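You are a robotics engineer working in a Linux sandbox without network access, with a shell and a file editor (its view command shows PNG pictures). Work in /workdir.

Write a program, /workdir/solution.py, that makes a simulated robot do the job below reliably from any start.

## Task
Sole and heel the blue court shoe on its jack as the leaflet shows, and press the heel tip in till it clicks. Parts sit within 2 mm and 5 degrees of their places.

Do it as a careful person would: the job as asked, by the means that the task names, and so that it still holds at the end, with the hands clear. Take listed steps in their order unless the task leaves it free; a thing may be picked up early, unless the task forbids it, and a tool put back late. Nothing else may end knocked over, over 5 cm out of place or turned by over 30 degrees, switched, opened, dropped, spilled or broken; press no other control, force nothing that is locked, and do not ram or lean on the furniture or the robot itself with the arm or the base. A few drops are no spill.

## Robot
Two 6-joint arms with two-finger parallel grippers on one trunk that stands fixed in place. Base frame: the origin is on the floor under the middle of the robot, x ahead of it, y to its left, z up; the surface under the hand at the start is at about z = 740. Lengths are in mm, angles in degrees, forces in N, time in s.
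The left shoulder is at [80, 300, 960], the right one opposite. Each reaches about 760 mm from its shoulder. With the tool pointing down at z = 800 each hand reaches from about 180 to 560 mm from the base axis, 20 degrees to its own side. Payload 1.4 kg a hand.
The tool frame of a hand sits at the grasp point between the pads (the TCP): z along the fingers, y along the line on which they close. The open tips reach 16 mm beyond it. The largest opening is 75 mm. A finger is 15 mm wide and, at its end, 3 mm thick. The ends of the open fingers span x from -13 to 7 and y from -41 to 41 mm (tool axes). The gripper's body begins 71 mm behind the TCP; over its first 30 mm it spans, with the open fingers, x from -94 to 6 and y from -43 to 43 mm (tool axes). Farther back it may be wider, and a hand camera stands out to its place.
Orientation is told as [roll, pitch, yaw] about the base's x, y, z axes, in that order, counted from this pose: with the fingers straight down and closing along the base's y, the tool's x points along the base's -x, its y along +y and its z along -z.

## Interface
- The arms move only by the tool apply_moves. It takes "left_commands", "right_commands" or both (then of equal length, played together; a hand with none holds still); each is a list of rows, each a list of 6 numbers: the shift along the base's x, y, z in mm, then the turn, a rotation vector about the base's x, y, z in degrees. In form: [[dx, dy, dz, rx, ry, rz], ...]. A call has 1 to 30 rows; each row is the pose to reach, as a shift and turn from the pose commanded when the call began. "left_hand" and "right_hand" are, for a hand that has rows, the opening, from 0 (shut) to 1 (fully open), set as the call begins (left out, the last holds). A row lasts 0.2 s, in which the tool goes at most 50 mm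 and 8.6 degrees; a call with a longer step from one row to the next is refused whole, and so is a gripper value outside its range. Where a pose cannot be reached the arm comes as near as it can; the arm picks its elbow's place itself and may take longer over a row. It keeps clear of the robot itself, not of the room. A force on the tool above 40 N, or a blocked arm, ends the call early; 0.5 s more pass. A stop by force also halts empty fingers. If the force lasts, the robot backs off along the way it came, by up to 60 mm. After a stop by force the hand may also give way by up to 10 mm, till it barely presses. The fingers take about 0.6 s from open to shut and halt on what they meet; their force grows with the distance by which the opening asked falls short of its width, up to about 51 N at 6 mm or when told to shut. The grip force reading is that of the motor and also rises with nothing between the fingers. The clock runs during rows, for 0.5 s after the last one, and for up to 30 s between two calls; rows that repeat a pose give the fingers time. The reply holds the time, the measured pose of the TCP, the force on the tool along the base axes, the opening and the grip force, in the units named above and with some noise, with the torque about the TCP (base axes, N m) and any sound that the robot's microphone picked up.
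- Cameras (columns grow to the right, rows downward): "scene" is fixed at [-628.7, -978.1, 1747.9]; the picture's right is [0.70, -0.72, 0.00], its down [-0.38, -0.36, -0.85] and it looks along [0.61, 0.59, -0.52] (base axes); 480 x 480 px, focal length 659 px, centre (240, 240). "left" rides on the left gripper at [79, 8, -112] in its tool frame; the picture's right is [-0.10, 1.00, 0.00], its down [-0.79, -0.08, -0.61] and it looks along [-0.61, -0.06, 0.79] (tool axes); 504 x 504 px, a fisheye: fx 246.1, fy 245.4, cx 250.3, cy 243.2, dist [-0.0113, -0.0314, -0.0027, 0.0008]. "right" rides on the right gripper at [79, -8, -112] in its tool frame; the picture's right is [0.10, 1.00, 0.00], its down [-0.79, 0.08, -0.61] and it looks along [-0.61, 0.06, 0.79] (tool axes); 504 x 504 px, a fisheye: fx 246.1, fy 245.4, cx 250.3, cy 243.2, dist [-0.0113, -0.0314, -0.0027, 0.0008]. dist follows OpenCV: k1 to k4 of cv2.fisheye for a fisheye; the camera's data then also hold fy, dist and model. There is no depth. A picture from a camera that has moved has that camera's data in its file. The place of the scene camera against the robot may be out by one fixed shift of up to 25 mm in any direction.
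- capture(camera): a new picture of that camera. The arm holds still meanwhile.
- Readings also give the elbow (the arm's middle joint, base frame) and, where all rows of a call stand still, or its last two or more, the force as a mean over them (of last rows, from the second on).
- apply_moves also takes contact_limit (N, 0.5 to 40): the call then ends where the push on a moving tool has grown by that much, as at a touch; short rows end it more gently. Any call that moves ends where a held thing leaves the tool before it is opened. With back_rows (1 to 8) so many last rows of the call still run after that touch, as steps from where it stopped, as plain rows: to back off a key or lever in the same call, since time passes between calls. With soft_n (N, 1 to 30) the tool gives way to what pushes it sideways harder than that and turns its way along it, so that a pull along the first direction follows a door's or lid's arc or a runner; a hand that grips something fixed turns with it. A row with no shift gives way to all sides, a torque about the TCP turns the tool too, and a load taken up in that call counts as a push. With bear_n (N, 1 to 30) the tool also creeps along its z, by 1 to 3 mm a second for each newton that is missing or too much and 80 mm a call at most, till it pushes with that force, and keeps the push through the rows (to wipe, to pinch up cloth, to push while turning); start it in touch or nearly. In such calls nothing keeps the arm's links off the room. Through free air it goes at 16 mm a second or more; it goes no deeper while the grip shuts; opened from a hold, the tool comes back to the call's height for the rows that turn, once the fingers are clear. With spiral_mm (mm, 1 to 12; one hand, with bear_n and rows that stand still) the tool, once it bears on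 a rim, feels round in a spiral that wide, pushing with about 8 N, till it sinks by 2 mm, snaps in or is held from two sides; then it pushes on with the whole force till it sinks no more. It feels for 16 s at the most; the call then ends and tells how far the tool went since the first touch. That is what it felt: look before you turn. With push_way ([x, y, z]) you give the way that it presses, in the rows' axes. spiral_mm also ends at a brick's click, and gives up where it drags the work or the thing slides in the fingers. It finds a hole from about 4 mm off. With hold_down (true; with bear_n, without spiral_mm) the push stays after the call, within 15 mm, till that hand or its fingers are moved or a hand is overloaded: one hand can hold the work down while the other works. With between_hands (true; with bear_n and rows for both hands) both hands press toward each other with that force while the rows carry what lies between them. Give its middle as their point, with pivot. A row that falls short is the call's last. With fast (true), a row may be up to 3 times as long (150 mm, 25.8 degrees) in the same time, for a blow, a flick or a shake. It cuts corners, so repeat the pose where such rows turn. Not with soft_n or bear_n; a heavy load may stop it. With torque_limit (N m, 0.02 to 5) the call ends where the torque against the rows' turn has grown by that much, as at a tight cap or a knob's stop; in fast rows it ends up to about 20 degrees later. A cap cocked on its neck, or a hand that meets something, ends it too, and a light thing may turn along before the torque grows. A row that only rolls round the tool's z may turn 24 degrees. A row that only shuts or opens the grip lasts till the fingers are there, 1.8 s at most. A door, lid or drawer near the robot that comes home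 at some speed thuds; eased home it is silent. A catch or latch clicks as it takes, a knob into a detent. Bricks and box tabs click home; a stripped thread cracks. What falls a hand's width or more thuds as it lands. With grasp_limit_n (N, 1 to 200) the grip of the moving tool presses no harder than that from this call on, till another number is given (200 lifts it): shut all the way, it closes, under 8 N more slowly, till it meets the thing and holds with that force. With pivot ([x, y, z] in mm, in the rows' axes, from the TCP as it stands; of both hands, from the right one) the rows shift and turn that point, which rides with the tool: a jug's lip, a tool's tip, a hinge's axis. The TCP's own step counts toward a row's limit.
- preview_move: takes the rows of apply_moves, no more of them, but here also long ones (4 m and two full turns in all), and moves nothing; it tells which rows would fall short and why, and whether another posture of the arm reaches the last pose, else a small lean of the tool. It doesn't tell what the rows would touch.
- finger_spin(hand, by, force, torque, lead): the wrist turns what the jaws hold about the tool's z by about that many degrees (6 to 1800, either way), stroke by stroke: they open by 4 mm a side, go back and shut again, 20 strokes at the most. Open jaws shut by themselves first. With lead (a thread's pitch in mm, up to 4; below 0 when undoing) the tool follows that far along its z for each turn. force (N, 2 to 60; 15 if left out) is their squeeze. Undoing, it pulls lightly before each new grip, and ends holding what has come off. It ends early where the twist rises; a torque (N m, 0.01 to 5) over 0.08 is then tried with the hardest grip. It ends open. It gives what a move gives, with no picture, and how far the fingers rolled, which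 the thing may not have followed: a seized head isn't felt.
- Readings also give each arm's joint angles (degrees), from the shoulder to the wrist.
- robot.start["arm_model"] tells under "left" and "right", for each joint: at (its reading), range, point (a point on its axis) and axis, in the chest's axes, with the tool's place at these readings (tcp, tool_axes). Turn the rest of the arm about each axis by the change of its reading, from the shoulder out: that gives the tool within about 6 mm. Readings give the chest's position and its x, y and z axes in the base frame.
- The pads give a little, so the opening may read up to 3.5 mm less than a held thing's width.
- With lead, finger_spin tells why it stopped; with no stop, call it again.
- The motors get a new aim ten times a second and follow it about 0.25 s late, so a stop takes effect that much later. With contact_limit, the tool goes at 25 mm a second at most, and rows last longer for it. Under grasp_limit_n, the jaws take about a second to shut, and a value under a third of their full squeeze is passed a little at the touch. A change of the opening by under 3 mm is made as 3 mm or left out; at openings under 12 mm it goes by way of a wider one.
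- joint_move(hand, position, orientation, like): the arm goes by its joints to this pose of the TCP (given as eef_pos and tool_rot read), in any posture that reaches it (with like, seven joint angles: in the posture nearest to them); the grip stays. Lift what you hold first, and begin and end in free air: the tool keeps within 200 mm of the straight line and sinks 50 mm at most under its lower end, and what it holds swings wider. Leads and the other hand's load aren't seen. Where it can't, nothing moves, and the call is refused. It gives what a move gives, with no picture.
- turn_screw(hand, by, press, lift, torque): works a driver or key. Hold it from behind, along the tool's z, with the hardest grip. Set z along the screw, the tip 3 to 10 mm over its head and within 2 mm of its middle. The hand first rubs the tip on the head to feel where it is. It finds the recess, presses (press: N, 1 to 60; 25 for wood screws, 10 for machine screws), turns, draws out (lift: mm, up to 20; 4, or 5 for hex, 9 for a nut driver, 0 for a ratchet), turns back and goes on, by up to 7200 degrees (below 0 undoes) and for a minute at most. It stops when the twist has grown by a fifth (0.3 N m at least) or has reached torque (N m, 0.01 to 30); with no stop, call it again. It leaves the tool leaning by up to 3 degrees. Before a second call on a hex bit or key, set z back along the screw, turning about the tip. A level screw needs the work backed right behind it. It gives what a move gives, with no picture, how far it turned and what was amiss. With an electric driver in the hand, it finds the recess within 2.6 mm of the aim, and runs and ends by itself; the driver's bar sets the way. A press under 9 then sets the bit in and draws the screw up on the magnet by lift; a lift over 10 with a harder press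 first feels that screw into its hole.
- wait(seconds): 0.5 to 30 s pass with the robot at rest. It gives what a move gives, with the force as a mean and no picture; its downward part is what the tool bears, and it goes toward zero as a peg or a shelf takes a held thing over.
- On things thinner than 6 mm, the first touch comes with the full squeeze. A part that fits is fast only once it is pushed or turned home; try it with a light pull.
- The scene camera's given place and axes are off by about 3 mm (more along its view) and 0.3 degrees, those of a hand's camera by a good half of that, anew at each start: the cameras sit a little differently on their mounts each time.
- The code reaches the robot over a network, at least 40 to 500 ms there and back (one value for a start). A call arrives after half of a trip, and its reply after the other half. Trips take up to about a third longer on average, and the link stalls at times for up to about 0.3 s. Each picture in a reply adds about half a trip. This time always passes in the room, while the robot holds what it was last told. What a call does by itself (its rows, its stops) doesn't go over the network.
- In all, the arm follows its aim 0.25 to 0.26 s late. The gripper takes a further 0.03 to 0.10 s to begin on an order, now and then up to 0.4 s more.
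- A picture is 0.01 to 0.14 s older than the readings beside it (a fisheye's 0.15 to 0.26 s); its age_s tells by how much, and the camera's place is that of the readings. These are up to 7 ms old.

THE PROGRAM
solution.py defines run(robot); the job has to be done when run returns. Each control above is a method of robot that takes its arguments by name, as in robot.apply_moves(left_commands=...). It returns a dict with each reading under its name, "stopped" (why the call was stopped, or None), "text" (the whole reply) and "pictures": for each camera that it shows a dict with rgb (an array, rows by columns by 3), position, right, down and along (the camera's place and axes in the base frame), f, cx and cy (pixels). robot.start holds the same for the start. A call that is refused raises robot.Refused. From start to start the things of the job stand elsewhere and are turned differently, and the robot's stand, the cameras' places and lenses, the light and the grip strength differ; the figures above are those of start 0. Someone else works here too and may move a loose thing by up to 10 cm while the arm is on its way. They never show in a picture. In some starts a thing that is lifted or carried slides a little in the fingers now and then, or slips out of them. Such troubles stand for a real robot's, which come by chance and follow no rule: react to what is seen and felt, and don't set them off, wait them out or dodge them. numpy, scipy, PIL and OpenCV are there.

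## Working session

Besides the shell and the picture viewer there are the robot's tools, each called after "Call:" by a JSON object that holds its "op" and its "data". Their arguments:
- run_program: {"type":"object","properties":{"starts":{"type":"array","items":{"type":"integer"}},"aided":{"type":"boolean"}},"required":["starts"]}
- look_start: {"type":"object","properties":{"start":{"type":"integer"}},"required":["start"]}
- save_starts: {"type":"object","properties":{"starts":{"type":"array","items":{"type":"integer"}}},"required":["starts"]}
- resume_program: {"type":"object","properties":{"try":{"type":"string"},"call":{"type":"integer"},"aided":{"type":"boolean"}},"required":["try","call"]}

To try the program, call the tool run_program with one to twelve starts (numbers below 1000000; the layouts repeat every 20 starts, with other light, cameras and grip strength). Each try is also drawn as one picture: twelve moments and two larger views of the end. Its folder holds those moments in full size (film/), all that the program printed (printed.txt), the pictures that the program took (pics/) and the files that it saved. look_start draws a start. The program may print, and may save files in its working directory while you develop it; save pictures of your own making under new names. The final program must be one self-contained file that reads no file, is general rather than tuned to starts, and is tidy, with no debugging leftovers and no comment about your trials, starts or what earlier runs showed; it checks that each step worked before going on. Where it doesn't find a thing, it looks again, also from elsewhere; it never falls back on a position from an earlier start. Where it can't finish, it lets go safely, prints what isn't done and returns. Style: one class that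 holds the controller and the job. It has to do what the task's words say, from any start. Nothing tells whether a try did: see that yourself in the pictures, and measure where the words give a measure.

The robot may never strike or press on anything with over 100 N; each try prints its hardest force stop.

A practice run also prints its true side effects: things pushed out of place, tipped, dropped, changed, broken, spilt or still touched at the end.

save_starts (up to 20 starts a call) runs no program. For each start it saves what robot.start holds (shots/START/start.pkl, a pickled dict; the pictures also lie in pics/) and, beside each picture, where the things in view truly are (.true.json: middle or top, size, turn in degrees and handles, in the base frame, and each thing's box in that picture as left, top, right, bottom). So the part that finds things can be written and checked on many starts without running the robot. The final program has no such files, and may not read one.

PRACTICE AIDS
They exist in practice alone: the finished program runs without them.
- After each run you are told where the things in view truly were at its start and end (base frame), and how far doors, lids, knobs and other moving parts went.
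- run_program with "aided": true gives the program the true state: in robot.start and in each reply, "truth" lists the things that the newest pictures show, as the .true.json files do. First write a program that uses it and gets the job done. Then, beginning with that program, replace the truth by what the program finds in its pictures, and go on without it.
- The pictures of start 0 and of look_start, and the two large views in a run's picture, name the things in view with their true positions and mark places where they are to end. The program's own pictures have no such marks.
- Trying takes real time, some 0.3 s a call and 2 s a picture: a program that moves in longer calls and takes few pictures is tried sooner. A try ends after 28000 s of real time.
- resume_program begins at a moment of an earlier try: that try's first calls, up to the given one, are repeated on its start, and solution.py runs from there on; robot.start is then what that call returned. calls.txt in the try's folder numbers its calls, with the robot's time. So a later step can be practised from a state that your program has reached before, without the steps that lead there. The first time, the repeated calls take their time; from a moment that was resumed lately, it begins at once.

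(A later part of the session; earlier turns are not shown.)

```bash
cd /workdir; wc -l src/*.py; cat solution.py; cat build.py
```

```text
  139 src/a_geometry.py
   68 src/b_a_tables.py
  126 src/b_b_shapes.py
  235 src/c_vision.py
   55 src/d_a_space.py
   37 src/d_b_grips.py
  207 src/e_a_state.py
  191 src/e_b_motion.py
  202 src/e_c_job.py
 1260 total
import sys; sys.path.insert(0,'/workdir')
from tracing import *
def run(robot):
    c=Traced(Logged(robot))
    def job():
        c.survey()
        for k in PARTS[:4]: c.mount(k)
    guarded(c,job)
import glob
open('/workdir/cobbler.py','w').write(''.join(open(f).read() for f in sorted(glob.glob('/workdir/src/[a-z]_*.py'))))
```

```bash
cd /workdir; cat src/a_geometry.py src/b_b_shapes.py; head -c 1500 src/b_a_tables.py
```

```text
from types import SimpleNamespace as Record

import cv2
import numpy as np
from scipy.spatial.transform import Rotation

DEG = np.pi / 180
X, Y, Z = np.eye(3)


# ---------------------------------------------------------------- rigid poses (4 x 4, also in stacks)

def unit(v):
    return v / (np.linalg.norm(v, axis=-1, keepdims=True) + 1e-12)


def skew(v):
    return np.cross(np.eye(3), np.asarray(v, float)[..., None, :])


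def frame(position=(0, 0, 0), axes=np.eye(3)):
    position, axes = np.asarray(position, float), np.asarray(axes, float)
    T = np.zeros(np.broadcast_shapes(position.shape[:-1], axes.shape[:-2]) + (4, 4))
    T[..., :3, :3], T[..., :3, 3], T[..., 3, 3] = axes, position, 1
    return T


def turn(axis, degrees):
    a, K = np.asarray(degrees, float)[..., None, None] * DEG, skew(axis)
    return frame(axes=np.eye(3) + np.sin(a) * K + (1 - np.cos(a)) * K @ K)


def inverse(T):
    R = np.swapaxes(T[..., :3, :3], -1, -2)
    return frame(-(R @ T[..., :3, 3:])[..., 0], R)


def carry(T, points):
    points = np.asarray(points, float)
    moved = np.atleast_2d(points) @ np.swapaxes(T[..., :3, :3], -1, -2) + T[..., None, :3, 3]
    return moved[..., 0, :] if points.ndim == 1 else moved


def screw(twist):
    """The pose that a twist (shift, then rotation vector) leads to."""
    K, a = skew(twist[3:]), np.linalg.norm(twist[3:]) + 1e-9
    b, c = .5 * np.sinc(a / 2 / np.pi) ** 2, 1 / 6 - a * a / 120
    return frame((np.eye(3) + b * K + c * K @ K) @ twist[:3], np.eye(3) + np.sinc(a / np.pi) * K + b * K @ K)


def adjoint(T):
    R = T[:3, :3]
    return np.block([[R, skew(T[:3, 3]) @ R], [np.zeros((3, 3)), R]])


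def rotation_vector(T):
    return Rotation.from_matrix(T[..., :3, :3]).as_rotvec() / DEG


def twist_of(T):
    return np.r_[T[:3, 3], rotation_vector(T) * DEG]


def tilt(T):
    return np.arccos(np.clip(T[..., 2, 2], -1, 1)) / DEG


def heading(T):
    return np.arctan2(T[..., 1, 0] - T[..., 0, 1], T[..., 0, 0] + T[..., 1, 1]) / DEG


def spread(shift, degrees):
    return np.r_[np.broadcast_to(shift, 3), np.broadcast_to(degrees, 3) * DEG]


# ---------------------------------------------------------------- the arms

SIDE = {'left': 1, 'right': -1}
OTHER = {'left': 'right', 'right': 'left'}
DOWN = turn(Y, 180)
LINKS = np.array([20, 264, 252.24, 74])
ELBOW_BEND = 13.76 * DEG
FLANGE = np.array([44, 0, 166.3])
JOINT_LOW = np.array([-100, -60, 30, -85, -82, -114]) * DEG
JOINT_HIGH = np.array([100, 112, 165, 86, 82, 114]) * DEG


def arm_chain(hand, q):
    """Tool pose, a point on each joint's axis and the axes, for joint angles q."""
    q1, q2, q3, q4, q5, q6 = np.moveaxis(q, -1, 0)
    swing = turn(Z, q1 / DEG)
    out, across = swing[..., :3, 0], swing[..., :3, 1]
    points = [np.array([60, 300 * SIDE[hand], 960]) + 0 * out]
    for length, a in zip(LINKS, (np.pi / 2 + 0 * q1, q2, q2 + q3 - ELBOW_BEND, q2 + q3 + q4)):
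        points.append(points[-1] + length * (np.sin(a)[..., None] * out + np.cos(a)[..., None] * Z))
    wrist = swing @ turn(Y, (q2 + q3 + q4) / DEG - 180)
    T = wrist @ turn(X, -q5 / DEG) @ turn(Z, -q6 / DEG) @ DOWN
    T[..., :3, 3] = points[-1] + T[..., :3, :3] @ FLANGE
    axes = [Z + 0 * out, across, across, across, -wrist[..., :3, 0], T[..., :3, 2]]
    return T, np.stack(points + points[-1:], -2), np.stack(axes, -2)


def arm_joints(hand, T):
    """Joint angles for tool poses; a pose out of reach gets a straight elbow."""
    w = T[..., :3, 3] - T[..., :3, :3] @ FLANGE - [60, 300 * SIDE[hand], 960]
    q1 = np.arctan2(w[..., 1], w[..., 0])
    M = turn(Z, -q1 / DEG) @ T @ DOWN
    pitch = np.arctan2(M[..., 0, 2], M[..., 2, 2]) + np.pi
    r = np.hypot(w[..., 0], w[..., 1]) - LINKS[0] - LINKS[3] * np.sin(pitch)
    z = w[..., 2] - LINKS[3] * np.cos(pitch)
    a, b = LINKS[1:3]
    bend = np.arccos(np.clip((r * r + z * z - a * a - b * b) / (2 * a * b), -1, 1))
    q2 = np.arctan2(r, z) - np.arctan2(b * np.sin(bend), a + b * np.cos(bend))
    q3 = bend + ELBOW_BEND
    q5, q6 = np.arcsin(np.clip(M[..., 1, 2], -1, 1)), np.arctan2(-M[..., 1, 0], M[..., 1, 1])
    return np.stack([q1, q2, q3, pitch - q2 - q3, q5, q6], -1)


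def joint_room(q):
    return np.minimum(q - JOINT_LOW, JOINT_HIGH - q).min(-1) / DEG


def joint_twists(points, axes):
    return np.c_[np.cross(points, axes), axes].T


def gravity_torques(T, points, axes):
    masses = ((points[1:3].mean(0), 1.4, 1), (points[2:4].mean(0), 1, 2), (points[4], .5, 3),
              (carry(T, [-44, 0, -110]), 1, 5))
    return sum((np.cross(c - points, -9.81e-3 * m * Z) * axes).sum(1) * (np.arange(6) <= k) for c, m, k in masses)


def read_joints(hand, reply):
    """Joint angles that agree best with both the joint and the position readings."""
    s = -SIDE[hand]
    q = (np.delete(reply[hand + '_joint angles'], 2) - [0, 0, 0, 0, 90, 0]) * [s, 1, 1, 1, s, s] * DEG
    T, points, axes = arm_chain(hand, q)
    J = np.cross(axes, T[:3, 3] - points).T
    return q + J.T @ np.linalg.solve(J @ J.T + 5000 * np.eye(3), reply[hand + '_eef_pos'] - T[:3, 3])
FACES = {'shank': (0, 2.5), 'cork': (0, 2.5), 'sole': (2.5, 6.5), 'tread': (6.5, 10), 'heel': (6.5, 38.3),
         'plate': (38.3, 41.3), 'tip': (41.8, 49.5)}  # under and upper side; the first four lie on the arch
PARTS = list(FACES)
PLAIN, BOLD, MARK = range(3)
FINGER = np.array([  # z, near x, far x, then y of the four corners beyond half the opening
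    (-58, 7.2, -67.9, 3.2, 25.7, 20, 4.2), (-11.4, 6, -29.6, .7, 7.6, 7, .8), (15.3, 6.2, -5.4, 0, 2.7, 2.6, -.1)])


def arch(x):
    return np.interp(x, ARCH[:2], [ARCH[2], 0.])


def ring(outline, z, arched=False):
    if not arched:
        return np.c_[outline, np.full(len(outline), z)]
    corners = []
    for a, b in zip(outline, np.roll(outline, -1, 0)):
        bends = sorted((x for x in ARCH[:2] if (a[0] - x) * (b[0] - x) < 0), key=lambda x: abs(x - a[0]))
        corners += [a] + [a + (b - a) * (x - a[0]) / (b[0] - a[0]) for x in bends]
    return np.c_[corners, z + arch(np.array(corners)[:, 0])]


def circle(x, y, radius):
    a = np.arange(12) * 30 * DEG
    return np.c_[x + radius * np.cos(a), y + radius * np.sin(a)]


def rectangle(a, b):
    return np.array([(a, b), (-a, b), (-a, -b), (a, -b)], float)


def dee(front, middle, back, half, front_half, power):
    a = np.arange(-90, 91, 15) * DEG
    curve = np.c_[middle + (back - middle) * np.abs(np.cos(a)) ** power, half * np.sign(a) * np.abs(np.sin(a)) ** power]
    return np.r_[[(front, -front_half)], curve, [(front, front_half)]]


def upward(corners):
    step = np.roll(corners, -1, 0) - corners
    return unit(Z - X * (step[:, 2] / (step[:, 0] + 1e-9))[:, None])


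def solid(rings, weights, kind=BOLD):
    """Edges (ends, normals of both faces, weight, kind) and triangles of a body through rings, bottom first."""
    a = np.array(rings)
    b, n = np.roll(a, -1, 1), a.shape[1]
    sides = unit(np.cross(b[:-1] + b[1:] - a[:-1] - a[1:], a[1:] + b[1:] - a[:-1] - b[:-1]))
    faces = np.r_[[-upward(a[0])], sides, [upward(a[-1])]]
    edges = [np.c_[a[k], b[k], faces[k], faces[k + 1], [(w, kind)] * n] for k, w in enumerate(weights)]
    edges += [np.c_[a[k], a[k + 1], np.roll(s, 1, 0), s, [(weights[k + 1], kind)] * n] for k, s in enumerate(sides)]
    quads = [(a[k], b[k], b[k + 1], a[k + 1]) for k in range(len(sides))]
    for k in (0, -1):
        spine = a[k, :, 1].mean() * Y
        quads.append((a[k], b[k], b[k] * [1, 0, 1] + spine, a[k] * [1, 0, 1] + spine))
    return np.vstack(edges), np.vstack([np.stack([q[0], q[k], q[k + 1]], 1) for q in quads for k in (1, 2)])


def marking(corners, weight=1., side=1):
    """A line on a face that looks up (side 1) or down (side -1); counter-clockwise round what counts as the thing."""
    normal, corners = side * upward(corners[::side]), corners[::side]
    return np.c_[corners, np.roll(corners, -1, 0), normal, normal, [(weight, MARK)] * len(corners)], np.zeros((0, 3, 3))


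def mesh(pieces):
    """Points along the edges of these pieces, and the triangles that hide what is behind them."""
    edges, triangles = (np.vstack(x) for x in zip(*pieces))
    edges = edges[edges[:, 12] > 0]
    length = np.linalg.norm(edges[:, 3:6] - edges[:, :3], axis=1)
    count = np.maximum(1, np.round(length / 1.71)).astype(int)
    i = np.repeat(np.arange(len(edges)), count)
    share = (np.arange(len(i)) - (np.cumsum(count) - count)[i] + .5) / count[i]
    start, end, first, second, (weight, kind) = *edges[i, :12].reshape(-1, 4, 3).swapaxes(0, 1), edges[i, 12:].T
    along, points = unit(end - start), start + (end - start) * share[:, None]
    area = np.linalg.norm(np.cross(triangles[:, 1] - triangles[:, 0], triangles[:, 2] - triangles[:, 0]), axis=1)
    return Record(points=points, along=along, normals=np.array([first, second]), weight=weight, kind=kind,
                  outward=np.where((kind == MARK)[:, None], np.cross(along, first), first + second),
                  sharp=((first * second).sum(1) < .8) | (kind == MARK), length=(length / count)[i],
                  triangles=triangles[area > .05], middle=(points.min(0) + points.max(0)) / 2)


def holes(name, outlines, arched):
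    return [marking(ring(outline, z, arched)[::-1], 1.5, side)
            for outline in outlines for z, side in zip(FACES[name], (-1, 1))]


def shape(name):
    slot, eyes = rectangle(*HOLES[1:]), [circle(x, y, HOLES[0]) for x, y, _ in PINS]
    flat = {'shank': (SHANK, [eyes[2], slot]), 'cork': (CORK, eyes[:2]), 'sole': (SOLE, eyes + [slot]),
            'tread': (TREAD, eyes[:2]), 'plate': (dee(*HEEL[-1]), [slot])}
    if name in flat:
        (border, cuts), arched, sides = flat[name], name != 'plate', 1 if name == 'sole' else .3
        rings = [ring(border, z, arched) for z in FACES[name]]
        faces = [marking(corners, 1 - sides, side) for corners, side in zip(rings, (-1, 1))]
        return mesh([solid(rings, (sides, sides))] + faces + holes(name, cuts, arched))
    if name == 'heel':
        rings = [ring(dee(*section), z) for section, z in zip(HEEL, np.linspace(*FACES[name], len(HEEL)))]
        return mesh([solid(rings, [1] * len(rings))] + holes(name, [slot], False))
    if name == 'tip':
        (radius, length, point, thickness), z = TIP_PIN, FACES[name][0]
        pin = [ring(circle(0, 0, r), z - depth) for r, depth in ((.6, length), (radius, length - point), (radius, 0))]
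        return mesh([solid([ring(dee(*HEEL[-1]), h) for h in (z, z + thickness)], (1, 1)), solid(pin, (.6, .6, .6), PLAIN)])
    if name == 'holder':
        z = FACES['tip'][0]
        return mesh([solid([ring(rectangle(*HOLDER[:2]), h) for h in (z - HOLDER[2], z)], (.3, 1)),
                     marking(ring(circle(0, 0, HOLDER[3]), z)[::-1], 2)])
    a, b, top_a, top_b, chamfer, top, bore = POST
    post = [ring(rectangle(a, b), 0.), ring(rectangle(a, b), chamfer), ring(rectangle(top_a, top_b), top)]
    pins = [solid([ring(circle(x, y, r), z) for r, z in ((PIN[0], arch(x)), (PIN[0], end - PIN[2]), (PIN[1], end))],
                  (.3, 1, 1), PLAIN) for x, y, end in PINS]
    rim = solid([ring(UPPER, z, True) for z in (RIM[0] - 2, RIM[0])], (0, .5), PLAIN)[0]
    last = solid([ring(UPPER, z, True) for z in (-50, 0)], (0, 0))[1]
    return mesh(pins + [solid(post, (.3, 1, 1), PLAIN), marking(ring(circle(0, 0, bore), top)[::-1], 1.5),
                        marking(ring(INSOLE, 0, True)), (rim, last)])


def finger_rings(opening, side):
    z, near, far, *y = FINGER.T
    rings = np.stack([np.c_[x, side * (w + opening / 2), z] for x, w in zip((near, near, far, far), y)], 1)
    return rings if side > 0 else rings[:, ::-1]


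def finger_mesh(opening):
    return mesh([solid(finger_rings(opening, side), (1, 1, 1)) for side in (1, -1)])


MESH = {name: shape(name) for name in PARTS + ['shoe', 'holder']}


# ---------------------------------------------------------------- shapes of the shoe and its parts
# Every part is given in its final place. The origin lies on the post's axis at the heel seat,
# x runs from the toe to the heel and z up.

ARCH = np.array([-126.85, -31.73, 39.4])  # x of both bends and the rise between them
PINS = np.array([  # x, y and top of the three locating pins
    (-182.05, 2.82, 50.55), (-148.03, 2.82, 50.71), (-95.99, -3.06, 34.39)])
PIN = np.array([1.97, 1.09, 1.53])  # radius, radius at the top, length of the taper
POST = np.array([  # half sizes, half sizes at the top, heights of chamfer and top, bore
    6.05, 4.07, 4.82, 3.19, 38.6, 41.81, 1.92])
HOLES = np.array([2.43, 6.3, 4.3])  # radius of a pin hole, half sizes of a slot
RIM = np.array([2.5])  # height of the rim round the insole
HEEL = np.array([  # D-shaped sections from the seat up; the last is also that of plate and tip
    (-29.07, -13.86, 27.1, 28.04, 27.4, 0.78), (-24.51, -10.43, 23.35, 23.87, 23.28, 0.78),
    (-21.28, -8.4, 20.14, 20.48, 20.17, 0.77), (-18.86, -8.01, 17.69, 17.21, 17.96, 0.75),
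    (-18.05, -10.47, 16.84, 17.48, 16.94, 0.75)])
TIP_PIN = np.array([1.53, 12.32, 1.82, 7.23])  # radius, length, length of the point, thickness of the tip
HOLDER = np.array([10.87, 10.87, 15.46, 2.29])  # half sizes, height, radius of the hole
INSOLE = np.array([  # outlines, counter-clockwise
    (-190, -8.8), (-185.6, -10.1), (-181.7, -12.1), (-178.4, -15), (-174.3, -16.6), (-169.9, -1
```

```bash
cd /workdir; cat src/c_vision.py src/d_a_space.py src/d_b_grips.py
```

```text
# ---------------------------------------------------------------- fitting shapes to pictures

TINT = {  # weights of log red, green and blue under which a thing stands out from the bench
    'shoe': (.7, .3, -.3), 'shank': (.2, .4, .4), 'cork': (1, .2, -.4), 'sole': (1, .2, -.4), 'tread': (-2, 0, 1.6),
    'heel': (-.8, -.8, 1.5), 'plate': (.8, .6, -.8), 'tip': (-.9, -.3, .2), 'holder': (.4, .4, .2)}


def prepare(picture):
    rgb = picture['rgb'].astype(np.float32)
    mixed = cv2.GaussianBlur(rgb @ np.float32([(.35, .5, .15), (.7, -.6, -.1), (-.25, -.45, .7)]).T, (0, 0), .7)
    return Record(focal=np.array([picture['f'], picture['fy']]), centre=np.array([picture['cx'], picture['cy']]) + .5,
                  bend=np.r_[np.flip(picture['dist']), 1], tones={0: np.log(rgb + 20)}, pose=None, solids={}, balls=None,
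                  slopes=[cv2.Scharr(mixed, -1, *way, scale=1 / 32) for way in ((1, 0), (0, 1))])


def project(view, points):
    r = np.hypot(points[..., 0], points[..., 1]) + 1e-9
    angle = np.arctan2(r, points[..., 2])
    radius = angle * np.polyval(view.bend, np.minimum(angle, 1.3) ** 2)
    return points[..., :2] * (radius / r)[..., None] * view.focal + view.centre


def sample(image, pixels):
    u = pixels.astype(np.float32)
    return cv2.remap(image, u[..., 0], u[..., 1], cv2.INTER_LINEAR, borderMode=cv2.BORDER_REPLICATE)


def in_picture(view, pixels):
    """Which pixels lie in the lens's circle and are not covered by the gripper's body."""
    u, v = np.moveaxis(pixels - view.centre, -1, 0)
    return (np.hypot(u, v) < 236) & ((v < 52) | (np.abs(u) > 175))


def behind(points, triangles, slack=1.2):
    """Which points (camera frame) lie behind one of the triangles."""
    a, b, c = triangles.astype(np.float32).swapaxes(0, 1)
    volume = (np.cross(a, b) * c).sum(1)
    u, v, w = (points.astype(np.float32) @ (np.cross(p, q) * np.sign(volume)[:, None]).T for p, q in ((a, b), (b, c), (c, a)))
    nearer = (1 - slack / np.linalg.norm(points, axis=1)).astype(np.float32)[:, None]
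    return ((u > 0) & (v > 0) & (w > 0) & ((u + v + w) * nearer > np.abs(volume))).any(1)


def covered(view, points, name=None):
    """Which points (camera frame) are hidden by the other things or by the other arm."""
    ray, far = unit(points), np.linalg.norm(points, axis=1)
    if not len(points):
        return far > 0
    along = np.minimum(ray @ view.balls[:, :3].T, far[:, None])
    hidden = (((ray[:, None] * along[..., None] - view.balls[:, :3]) ** 2).sum(2) < view.balls[:, 3] ** 2).any(1)
    for other, triangles in view.solids.items():
        corners = unit(triangles.reshape(-1, 3))
        middle = unit(corners.mean(0))
        near = ~hidden & (ray @ middle > (corners @ middle).min())
        if other != name and near.any():
            hidden[near] = behind(points[near], triangles)
    return hidden


def outline(view, name, shape_, pose):
    """The edge points of a thing that a picture should show: pixels, outward normals, weights and slopes by the twist."""
    T = inverse(view.pose) @ pose
    R, points = T[:3, :3], carry(T, shape_.points)
    facing = (shape_.normals * (inverse(T)[:3, 3] - shape_.points)).sum(2) > 0
    border = facing[0] != facing[1]
    i = np.flatnonzero((border | (shape_.sharp & facing.all(0))) & (points[:, 2] > 20))
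    i = i[in_picture(view, project(view, points[i]))]
    i = i[~behind(points[i], carry(T, shape_.triangles))]
    exposed = ~covered(view, points[i], name)
    i, share = i[exposed], exposed.sum() / max(1, len(i))
    pixels = project(view, points[i])
    slope = np.stack([project(view, points[i] + .01 * axis) - pixels for axis in R.T], 2) / .01
    along, outward = ((slope @ way[i, :, None])[..., 0] for way in (shape_.along, shape_.outward))
    normals = unit(along)[:, ::-1] * [1, -1]
    normals *= np.where((normals * outward).sum(1) < 0, -1, 1)[:, None]
    clear = border[i] | (shape_.kind[i] == MARK)
    weight = shape_.weight[i] * np.minimum(1, np.linalg.norm(along, axis=1) * shape_.length[i] / 2.2) * np.where(clear, 1, .5)
    return Record(index=i, share=share, pixels=pixels, normals=normals, weight=weight, clear=clear, bold=clear & (shape_.kind[i] != PLAIN),
                  slope=np.concatenate([slope, -slope @ skew(shape_.points[i])], 2))


def match(view, edge, reach):
    """For each edge point the way to the picture's edge along its normal, how distinct that is and its polarity."""
    n, t = edge.normals, edge.normals[:, ::-1] * [1, -1]
    s = np.arange(-np.ceil(2.5 * reach + 1), np.ceil(2.5 * reach + 1) + .1, .5)
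    line = edge.pixels[:, None] + s[:, None] * n[:, None]
    gx, gy = (sum(sample(g, line + k * t[:, None]) for k in (-.8, .8)) / 2 for g in view.slopes)
    across, aside = (gx * way[:, 0, None, None] + gy * way[:, 1, None, None] for way in (n, t))
    strength = np.linalg.norm(across, axis=2)
    before, peak, after = strength[:, :-2], strength[:, 1:-1], strength[:, 2:]
    is_peak = (peak >= before) & (peak > after)
    place = s[1:-1] + is_peak * .25 * (before - after) / np.minimum(before - 2 * peak + after, -1e-6)
    merit = np.maximum(peak - .8 * np.linalg.norm(aside, axis=2)[:, 1:-1], 0) ** 2 * is_peak
    merit = merit / (merit + 4) * np.sqrt(peak / (strength.max(1, keepdims=True) + 1e-6))
    gap, shift = (way @ edge.pixels.T - (way * edge.pixels).sum(1)[:, None] for way in (n, t))
    twin = (np.abs(shift) < 2) & (np.abs(n @ n.T) > .85) & (np.abs(gap) > .35 + .3 * np.abs(shift))
    low, high = np.where(twin & (gap < 0), gap, -99).max(1), np.where(twin & (gap > 0), gap, 99).min(1)
    if reach < 1.6:
        merit *= (place > low[:, None] / 2) & (place < high[:, None] / 2)
    best = np.arange(len(n)), (merit * np.exp(-.5 * (place / reach) ** 2)).argmax(1)
    return Record(way=place[best], merit=merit[best], alone=np.clip((np.minimum(-low, high) - .5) / 2.5, .1, 1),
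                  polarity=np.tanh(across[:, 1:-1, 0][best] / 15))


def refine(view, name, shape_, pose, doubt, reaches=(2.2, 1.5, 1.1, 1)):
    """The pose that best fits the edges near a guess, with what the picture tells about it and how well it fits."""
    moved = np.zeros(6)
    for reach in reaches:
        edge = outline(view, name, shape_, pose)
        if len(edge.index) < 8:
            return Record(pose=pose, curvature=np.zeros((6, 6)), pull=np.zeros(6), quality=0, points=0, share=0)
        found = match(view, edge, reach)
        weight = edge.weight * found.merit * found.alone / (1 + (found.way / (.7 * reach)) ** 2) ** 2 / .8 ** 2
        A = np.c_[(edge.normals[:, None] @ edge.slope)[:, 0], found.polarity, edge.clear]
        H, g = A.T @ (A * weight[:, None]), A.T @ (weight * found.way)
        glare = H[:6, 6:] @ np.linalg.inv(H[6:, 6:] + np.diag([1 / .3 ** 2, 1 / .15 ** 2]))
        curvature, pull = H[:6, :6] - glare @ H[6:, :6], g[:6] - glare @ g[6:]
        step = np.linalg.solve(np.eye(6) + doubt @ curvature, doubt @ pull - moved)
        pose, moved = pose @ screw(step), moved + step
    hits, counted = np.minimum(1, found.merit / .6) * np.exp(-(found.way / 1.2) ** 2), edge.weight * edge.clear
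    return Record(pose=pose, curvature=curvature, pull=pull - curvature @ step,
                  quality=counted @ hits / (counted.sum() + 1), points=counted.sum(), share=edge.share)


def contrast(view, name, pose, twists, width):
    """How well a thing stands out by its tint, for each of many small twists of its pose."""
    edge = outline(view, name, MESH[name], pose)
    i = np.flatnonzero(edge.bold)
    if len(i) < 6:
        return np.zeros(len(twists))
    i = i[::len(i) // 70 + 1]
    points, out = MESH[name].points[edge.index[i]], edge.normals[i] * width
    pixels = project(view, carry(inverse(view.pose) @ pose, points + twists[:, None, :3] - points @ skew(twists[:, 3:])))
    level = int(width / .75)
    if level not in view.tones:
        view.tones[level] = cv2.GaussianBlur(view.tones[0], (0, 0), level * .4)
    step = sample(view.tones[level], pixels - out) - sample(view.tones[level], pixels + out)
    score = .6 * np.tanh(step @ np.float32(TINT[name]) / .4) + .4 * np.tanh(np.sqrt((step * step) @ np.float32([1, 1, 1])) / .5)
    return score @ edge.weight[i] / (edge.weight[i].sum() + 3)


def blur_of(view, name, pose, doubt):
    """By how many pixels a thing's edges may be off."""
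    edge = outline(view, name, MESH[name], pose)
    A = (edge.normals[:, None] @ edge.slope)[:, 0]
    return np.sqrt(((A @ doubt) * A).sum() / max(1, len(A)))


def close_in(view, name, pose, doubt, random):
    """Narrow a vague pose down by trying many poses, till its edges are within reach."""
    for _ in range(6):
        blur = blur_of(view, name, pose, doubt)
        if blur < 1.5:
            break
        draws = random.normal(size=(1000, 6))
        twists = draws @ np.linalg.cholesky(doubt + np.diag(spread(.01, .01) ** 2)).T
        score = contrast(view, name, pose, twists, np.clip(blur / 1.8, 1.5, 9)) - .004 * (draws ** 2).sum(1)
        best = twists[np.argsort(-score)[:25]]
        pose, doubt = pose @ screw(best[:8].mean(0)), np.cov(best.T) + .08 * doubt
    return pose


def search(view, name, pose, doubt, random, tries=3):
    """The best fit of a thing within the doubt about its pose."""
    fits = [refine(view, name, MESH[name], pose, doubt)]
    if blur_of(view, name, pose, doubt) > 1.2:
        while len(fits) <= tries and not any(fit.quality > .82 for fit in fits):
            start = close_in(view, name, pose, doubt, random)
            fits.append(refine(view, name, MESH[name], start, doubt, (3, 2.2, 1.5, 1.1, 1)))
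    return max(fits, key=lambda fit: fit.quality * fit.points / (fit.points + 5))


def doubt_about(name, pose, shift, degrees):
    """Covariance of a thing's twist, from the spread of its middle and its turn along the axes that pose is given in."""
    A = adjoint(frame(MESH[name].middle, pose[:3, :3].T))
    return A @ np.diag(spread(shift, degrees) ** 2) @ A.T


def weigh(views, name, pose, doubt, random):
    """Follow one guess through several pictures: the pose that they agree on, and how well it fits them."""
    slack, score, total = doubt_about(name, pose, 1, .3), 0, 1e-6
    for view in views:
        fit = search(view, name, pose, doubt + slack, random, 1)
        if fit.quality > .5:
            pose = pose @ screw(doubt @ np.linalg.solve(doubt + slack, twist_of(inverse(pose) @ fit.pose)))
            doubt = doubt - doubt @ np.linalg.solve(np.eye(6) + fit.curvature @ (doubt + 2 * slack), fit.curvature) @ doubt
        if view is views[0] and fit.quality < .45:
            return Record(pose=pose, doubt=doubt, score=fit.quality / 2, quality=fit.quality)
    quality = 0
    for view in views:
        fit = refine(view, name, MESH[name], pose, doubt + slack, (2, 1.2, 1))
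        quality += fit.points * fit.quality
        score += fit.points * min(1, fit.share + .2) * (.7 * fit.quality + .3 * contrast(view, name, fit.pose, np.zeros((1, 6)), 2)[0])
        total += fit.points
    return Record(pose=pose, doubt=doubt, score=score / (total + 4), quality=quality / total)


def blobs(views, name, grid, free):
    """Points of a level grid (3 mm apart) where a patch of the thing's tint and size shows, the clearest first."""
    size, scores, count = np.ptp(MESH[name].points[:, 1]) / 3, [], .5
    for view in views:
        points = carry(inverse(view.pose), grid)
        pixels = project(view, points)
        shown = free & in_picture(view, pixels)
        shown[shown] = ~covered(view, points[shown], name)
        tone = sample(view.tones[0] @ np.float32(TINT[name]), pixels)
        inner, outer = (cv2.GaussianBlur(tone * shown, (0, 0), s) / (cv2.GaussianBlur(shown * 1., (0, 0), s) + 1e-3)
                        for s in (size / 4, size / 1.5))
        scores.append((inner - outer) * shown)
        count = count + shown
    score = sum(scores) / count
    peaks = (score > .03) & (score >= cv2.dilate(score, np.ones((int(size) | 1,) * 2)))
    order = np.argsort(-score[peaks])[:4]
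    sharpness = [s[peaks].clip(0, .3) / np.linalg.norm(grid[peaks] - v.pose[:3, 3], axis=1) ** 2 for s, v in zip(scores, views)]
    return [(grid[peaks][k], [views[j] for j in np.argsort([-s[k] for s in sharpness])]) for k in order]


def sweep(view, name, spot, stances, headings):
    """The likeliest poses of a thing near this spot with their scores, best first."""
    size, middle, found = np.ptp(MESH[name].points, axis=0), MESH[name].middle, []
    x, y = (np.linspace(-s / 4, s / 4, int(s / 9) * 2 + 1) for s in size[:2])
    shifts = np.stack(np.broadcast_arrays(x[:, None], y, 0), -1).reshape(-1, 3)
    width = np.clip(size[0] ** .5 * 100 / np.linalg.norm(spot - view.pose[:3, 3]), 2, 7)
    for stance in stances:
        for angle in headings:
            pose = frame(spot) @ turn(Z, angle) @ stance @ frame(-middle)
            twists = np.c_[shifts @ stance[:3, :3], 0 * shifts]
            score = contrast(view, name, pose, twists, width)
            found.append((score.max(), pose @ screw(twists[score.argmax()])))
    distinct = []
    for score, pose in sorted(found, key=lambda item: -item[0]):
        if all(np.linalg.norm(rotation_vector(pose @ inverse(other))) > 31 for _, other in distinct):
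            distinct.append((score, pose))
    return distinct


# ---------------------------------------------------------------- room taken up by the things and the hands

TABLE = 740
SEAT_HEIGHT = 844
BOXES = {  # x, y and z ranges in each thing's frame; for BENT things z counts from the arch
    'shoe': [(-214, -95, -43, 46, -150, 2.5), (-95, 28, -33, 31, -120, 2.5), (-7, 7, -5, 5, 0, 42), (-185, -93, -6, 6, 0, 11)],
    'shank': [(-118, 13, -13, 12, 0, 2.5)],
    'cork': [(-198, -128, -27, 31, 39.5, 42)],
    'sole': [(-211, -95, -40, 43, 2.5, 6.5), (-95, 27, -32, 29, 2.5, 6.5)],
    'tread': [(-203, -130, -28, 32, 46, 49.5)],
    'heel': [(-30, 26, -28, 28, 6.5, 14), (-26, 22, -23, 23, 14, 24), (-22, 18, -19, 19, 24, 38.3)],
    'plate': [(-18, 17, -17.5, 17.5, 38.3, 41.3)],
    'tip': [(-18, 17, -17.5, 17.5, 41.8, 49.6), (-2, 2, -2, 2, 30, 42)],
    'holder': [(-11, 11, -11, 11, 25.8, 41.8)],
    'board': [(-120, 120, -78, 78, -20, 0)],
    'rest': [(-120, 120, -70, 70, -20, 0)],
    'leaflet': [(0, 150, -700, 700, -50, 315), (-25, 150, 270, 700, -50, 315), (-25, 150, -700, -270, -50, 315)],
    'bench': [(-900, 900, -900, 900, -99, 0), (-400, 400, 340, 900, 0, 45), (-400, 400, -900, -430, 0, 35)],
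    'anything': [(-220, 220, -380, 380, -200, 0)]}
BENT = ('shoe', 'shank', 'sole')
CAMERA = {hand: frame([79, 7.65 * s, -112.3], np.array([[-.0975 * s, .9952, 0], [-.7872, -.0771 * s, -.6118],
                                                        [-.6089, -.0597 * s, .791]]).T) for hand, s in SIDE.items()}


def box_distance(name, T, points):
    p = carry(inverse(T), points.reshape(-1, 3))
    if name in BENT:
        p[:, 2] -= arch(p[:, 0])
    nearest = np.full(len(p), np.inf)
    for box in np.reshape(BOXES[name], (-1, 3, 2)):
        d = np.maximum(box[:, 0] - p, p - box[:, 1])
        nearest = np.minimum(nearest, np.linalg.norm(np.maximum(d, 0), axis=1) + np.minimum(d.max(1), 0))
    return nearest.reshape(points.shape[:-1])


def finger_balls(opening):
    """Centres and radii of small balls along the edges of both fingers."""
    rings = np.concatenate([finger_rings(opening, side) for side in (1, -1)], 1)
    edge = np.concatenate([np.linspace(rings[0], rings[1], 3)[:-1], np.linspace(rings[1], rings[2], 3)]).reshape(-1, 3)
    return np.c_[edge, np.zeros(len(edge))]


def hand_balls(hand):
    body = [(x, y, -80, 23) for x in (-72, -44, -16) for y in (-42, 0, 42)]
    return np.array(body + [(-44, 0, -125, 36), (86, 8.5 * SIDE[hand], -121.5, 18), (20, 0, -121, 9), (50, 0, -121, 9)], float)


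def arm_balls(hand, q, riding):
    """Balls (centres, radii) that fill the arm at joint angles q, with those that ride on the tool."""
    T, points, _ = arm_chain(hand, q)
    forearm = [points[..., 2, :] + t * (points[..., 3, :] - points[..., 2, :]) for t in (0, .3, .55, .8, 1)]
    centres = np.concatenate([carry(T, riding[:, :3]), np.stack(forearm + [points[..., 4, :]], -2)], -2)
    return centres, np.r_[riding[:, 3], 55, 50, 45, 45, 45, 42]


# ---------------------------------------------------------------- ways to hold the parts

GRIPS = {  # x of the grip, how far the fingertips reach under the upper side, leeway in that, heading of the gripped edges
    'shank': (-27, 3.5, .9, 0), 'cork': (-149, 4.5, 1.2, -3), 'sole': (-55, 10, 2, 5.5), 'tread': (-156, 3.8, .7, -3),
    'heel': (-6, 8, 1.3, 0), 'plate': (-6, 2.7, .6, 0), 'tip': (-5, 5.5, 1, 0)}
OUTLINES = {'shank': SHANK, 'cork': CORK, 'sole': SOLE, 'tread': TREAD, **dict.fromkeys(PARTS[4:], dee(*HEEL[-1]))}
GUIDES = {  # for each part the points that must meet the post or the pins, and the lifts at which they do
    'shank': ([(0, 0), PINS[2, :2]], (41.8, 8.7)), 'cork': (PINS[:2, :2], (11.3,)), 'sole': ([(0, 0), PINS[0, :2]], (39.3, 8.8)),
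    'tread': (PINS[:2, :2], (4.8,)), 'heel': ([(-12, 0), (12, 0)], (35.3,)), 'plate': ([(-12, 0), (12, 0)], (3.5,)),
    'tip': ([(-8, 0), (8, 0)], (12.3,))}


def grips_of(name):
    """Tool poses in a part's frame that pinch it by its edges, with the width between the fingers and a cost."""
    x, depth, _, edges = GRIPS[name]
    top = FACES[name][1] + arch(x)
    border = np.linspace(OUTLINES[name], np.roll(OUTLINES[name], 1, 0), 12).reshape(-1, 2)
    face = np.linspace(*(np.roll([(6, 0, -11.4), (6.2, 0, 15.3), (-5.4, 0, 15.3), (-29.6, 0, -11.4)], k, 0) for k in (0, 1)), 60).reshape(-1, 3)
    poses, widths, costs = [], [], []
    for angle in np.arange(0, 360, 15 if name in PARTS[4:] else 180):
        along = frame([x * (np.cos(angle * DEG) ** 2 if name in PARTS[4:] else 1), 0, top]) @ turn(Z, angle + edges)
        points = carry(inverse(along), ring(border, top))
        across = points[np.abs(points[:, 0]) < 5, 1]
        for lean in np.arange(-45, 61, 5):
            T = turn(Y, -lean) @ DOWN
            finger = carry(T, face)
            touching = finger[finger[:, 2] < finger[:, 2].min() + max(2, depth - 2), 0]
            shift = -(touching.min() + touching.max()) / 2, (across.min() + across.max()) / 2, -depth - finger[:, 2].min()
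            poses.append(along @ frame(shift) @ T)
            widths.append(np.ptp(across))
            costs.append(((lean - 5) / 25) ** 2 + 1.5 * np.sin(angle * DEG) ** 2 + 4 * np.sin(2 * angle * DEG) ** 2)
    return Record(poses=np.array(poses), widths=np.array(widths), costs=np.array(costs))


HOLDS = {name: grips_of(name) for name in PARTS}
```

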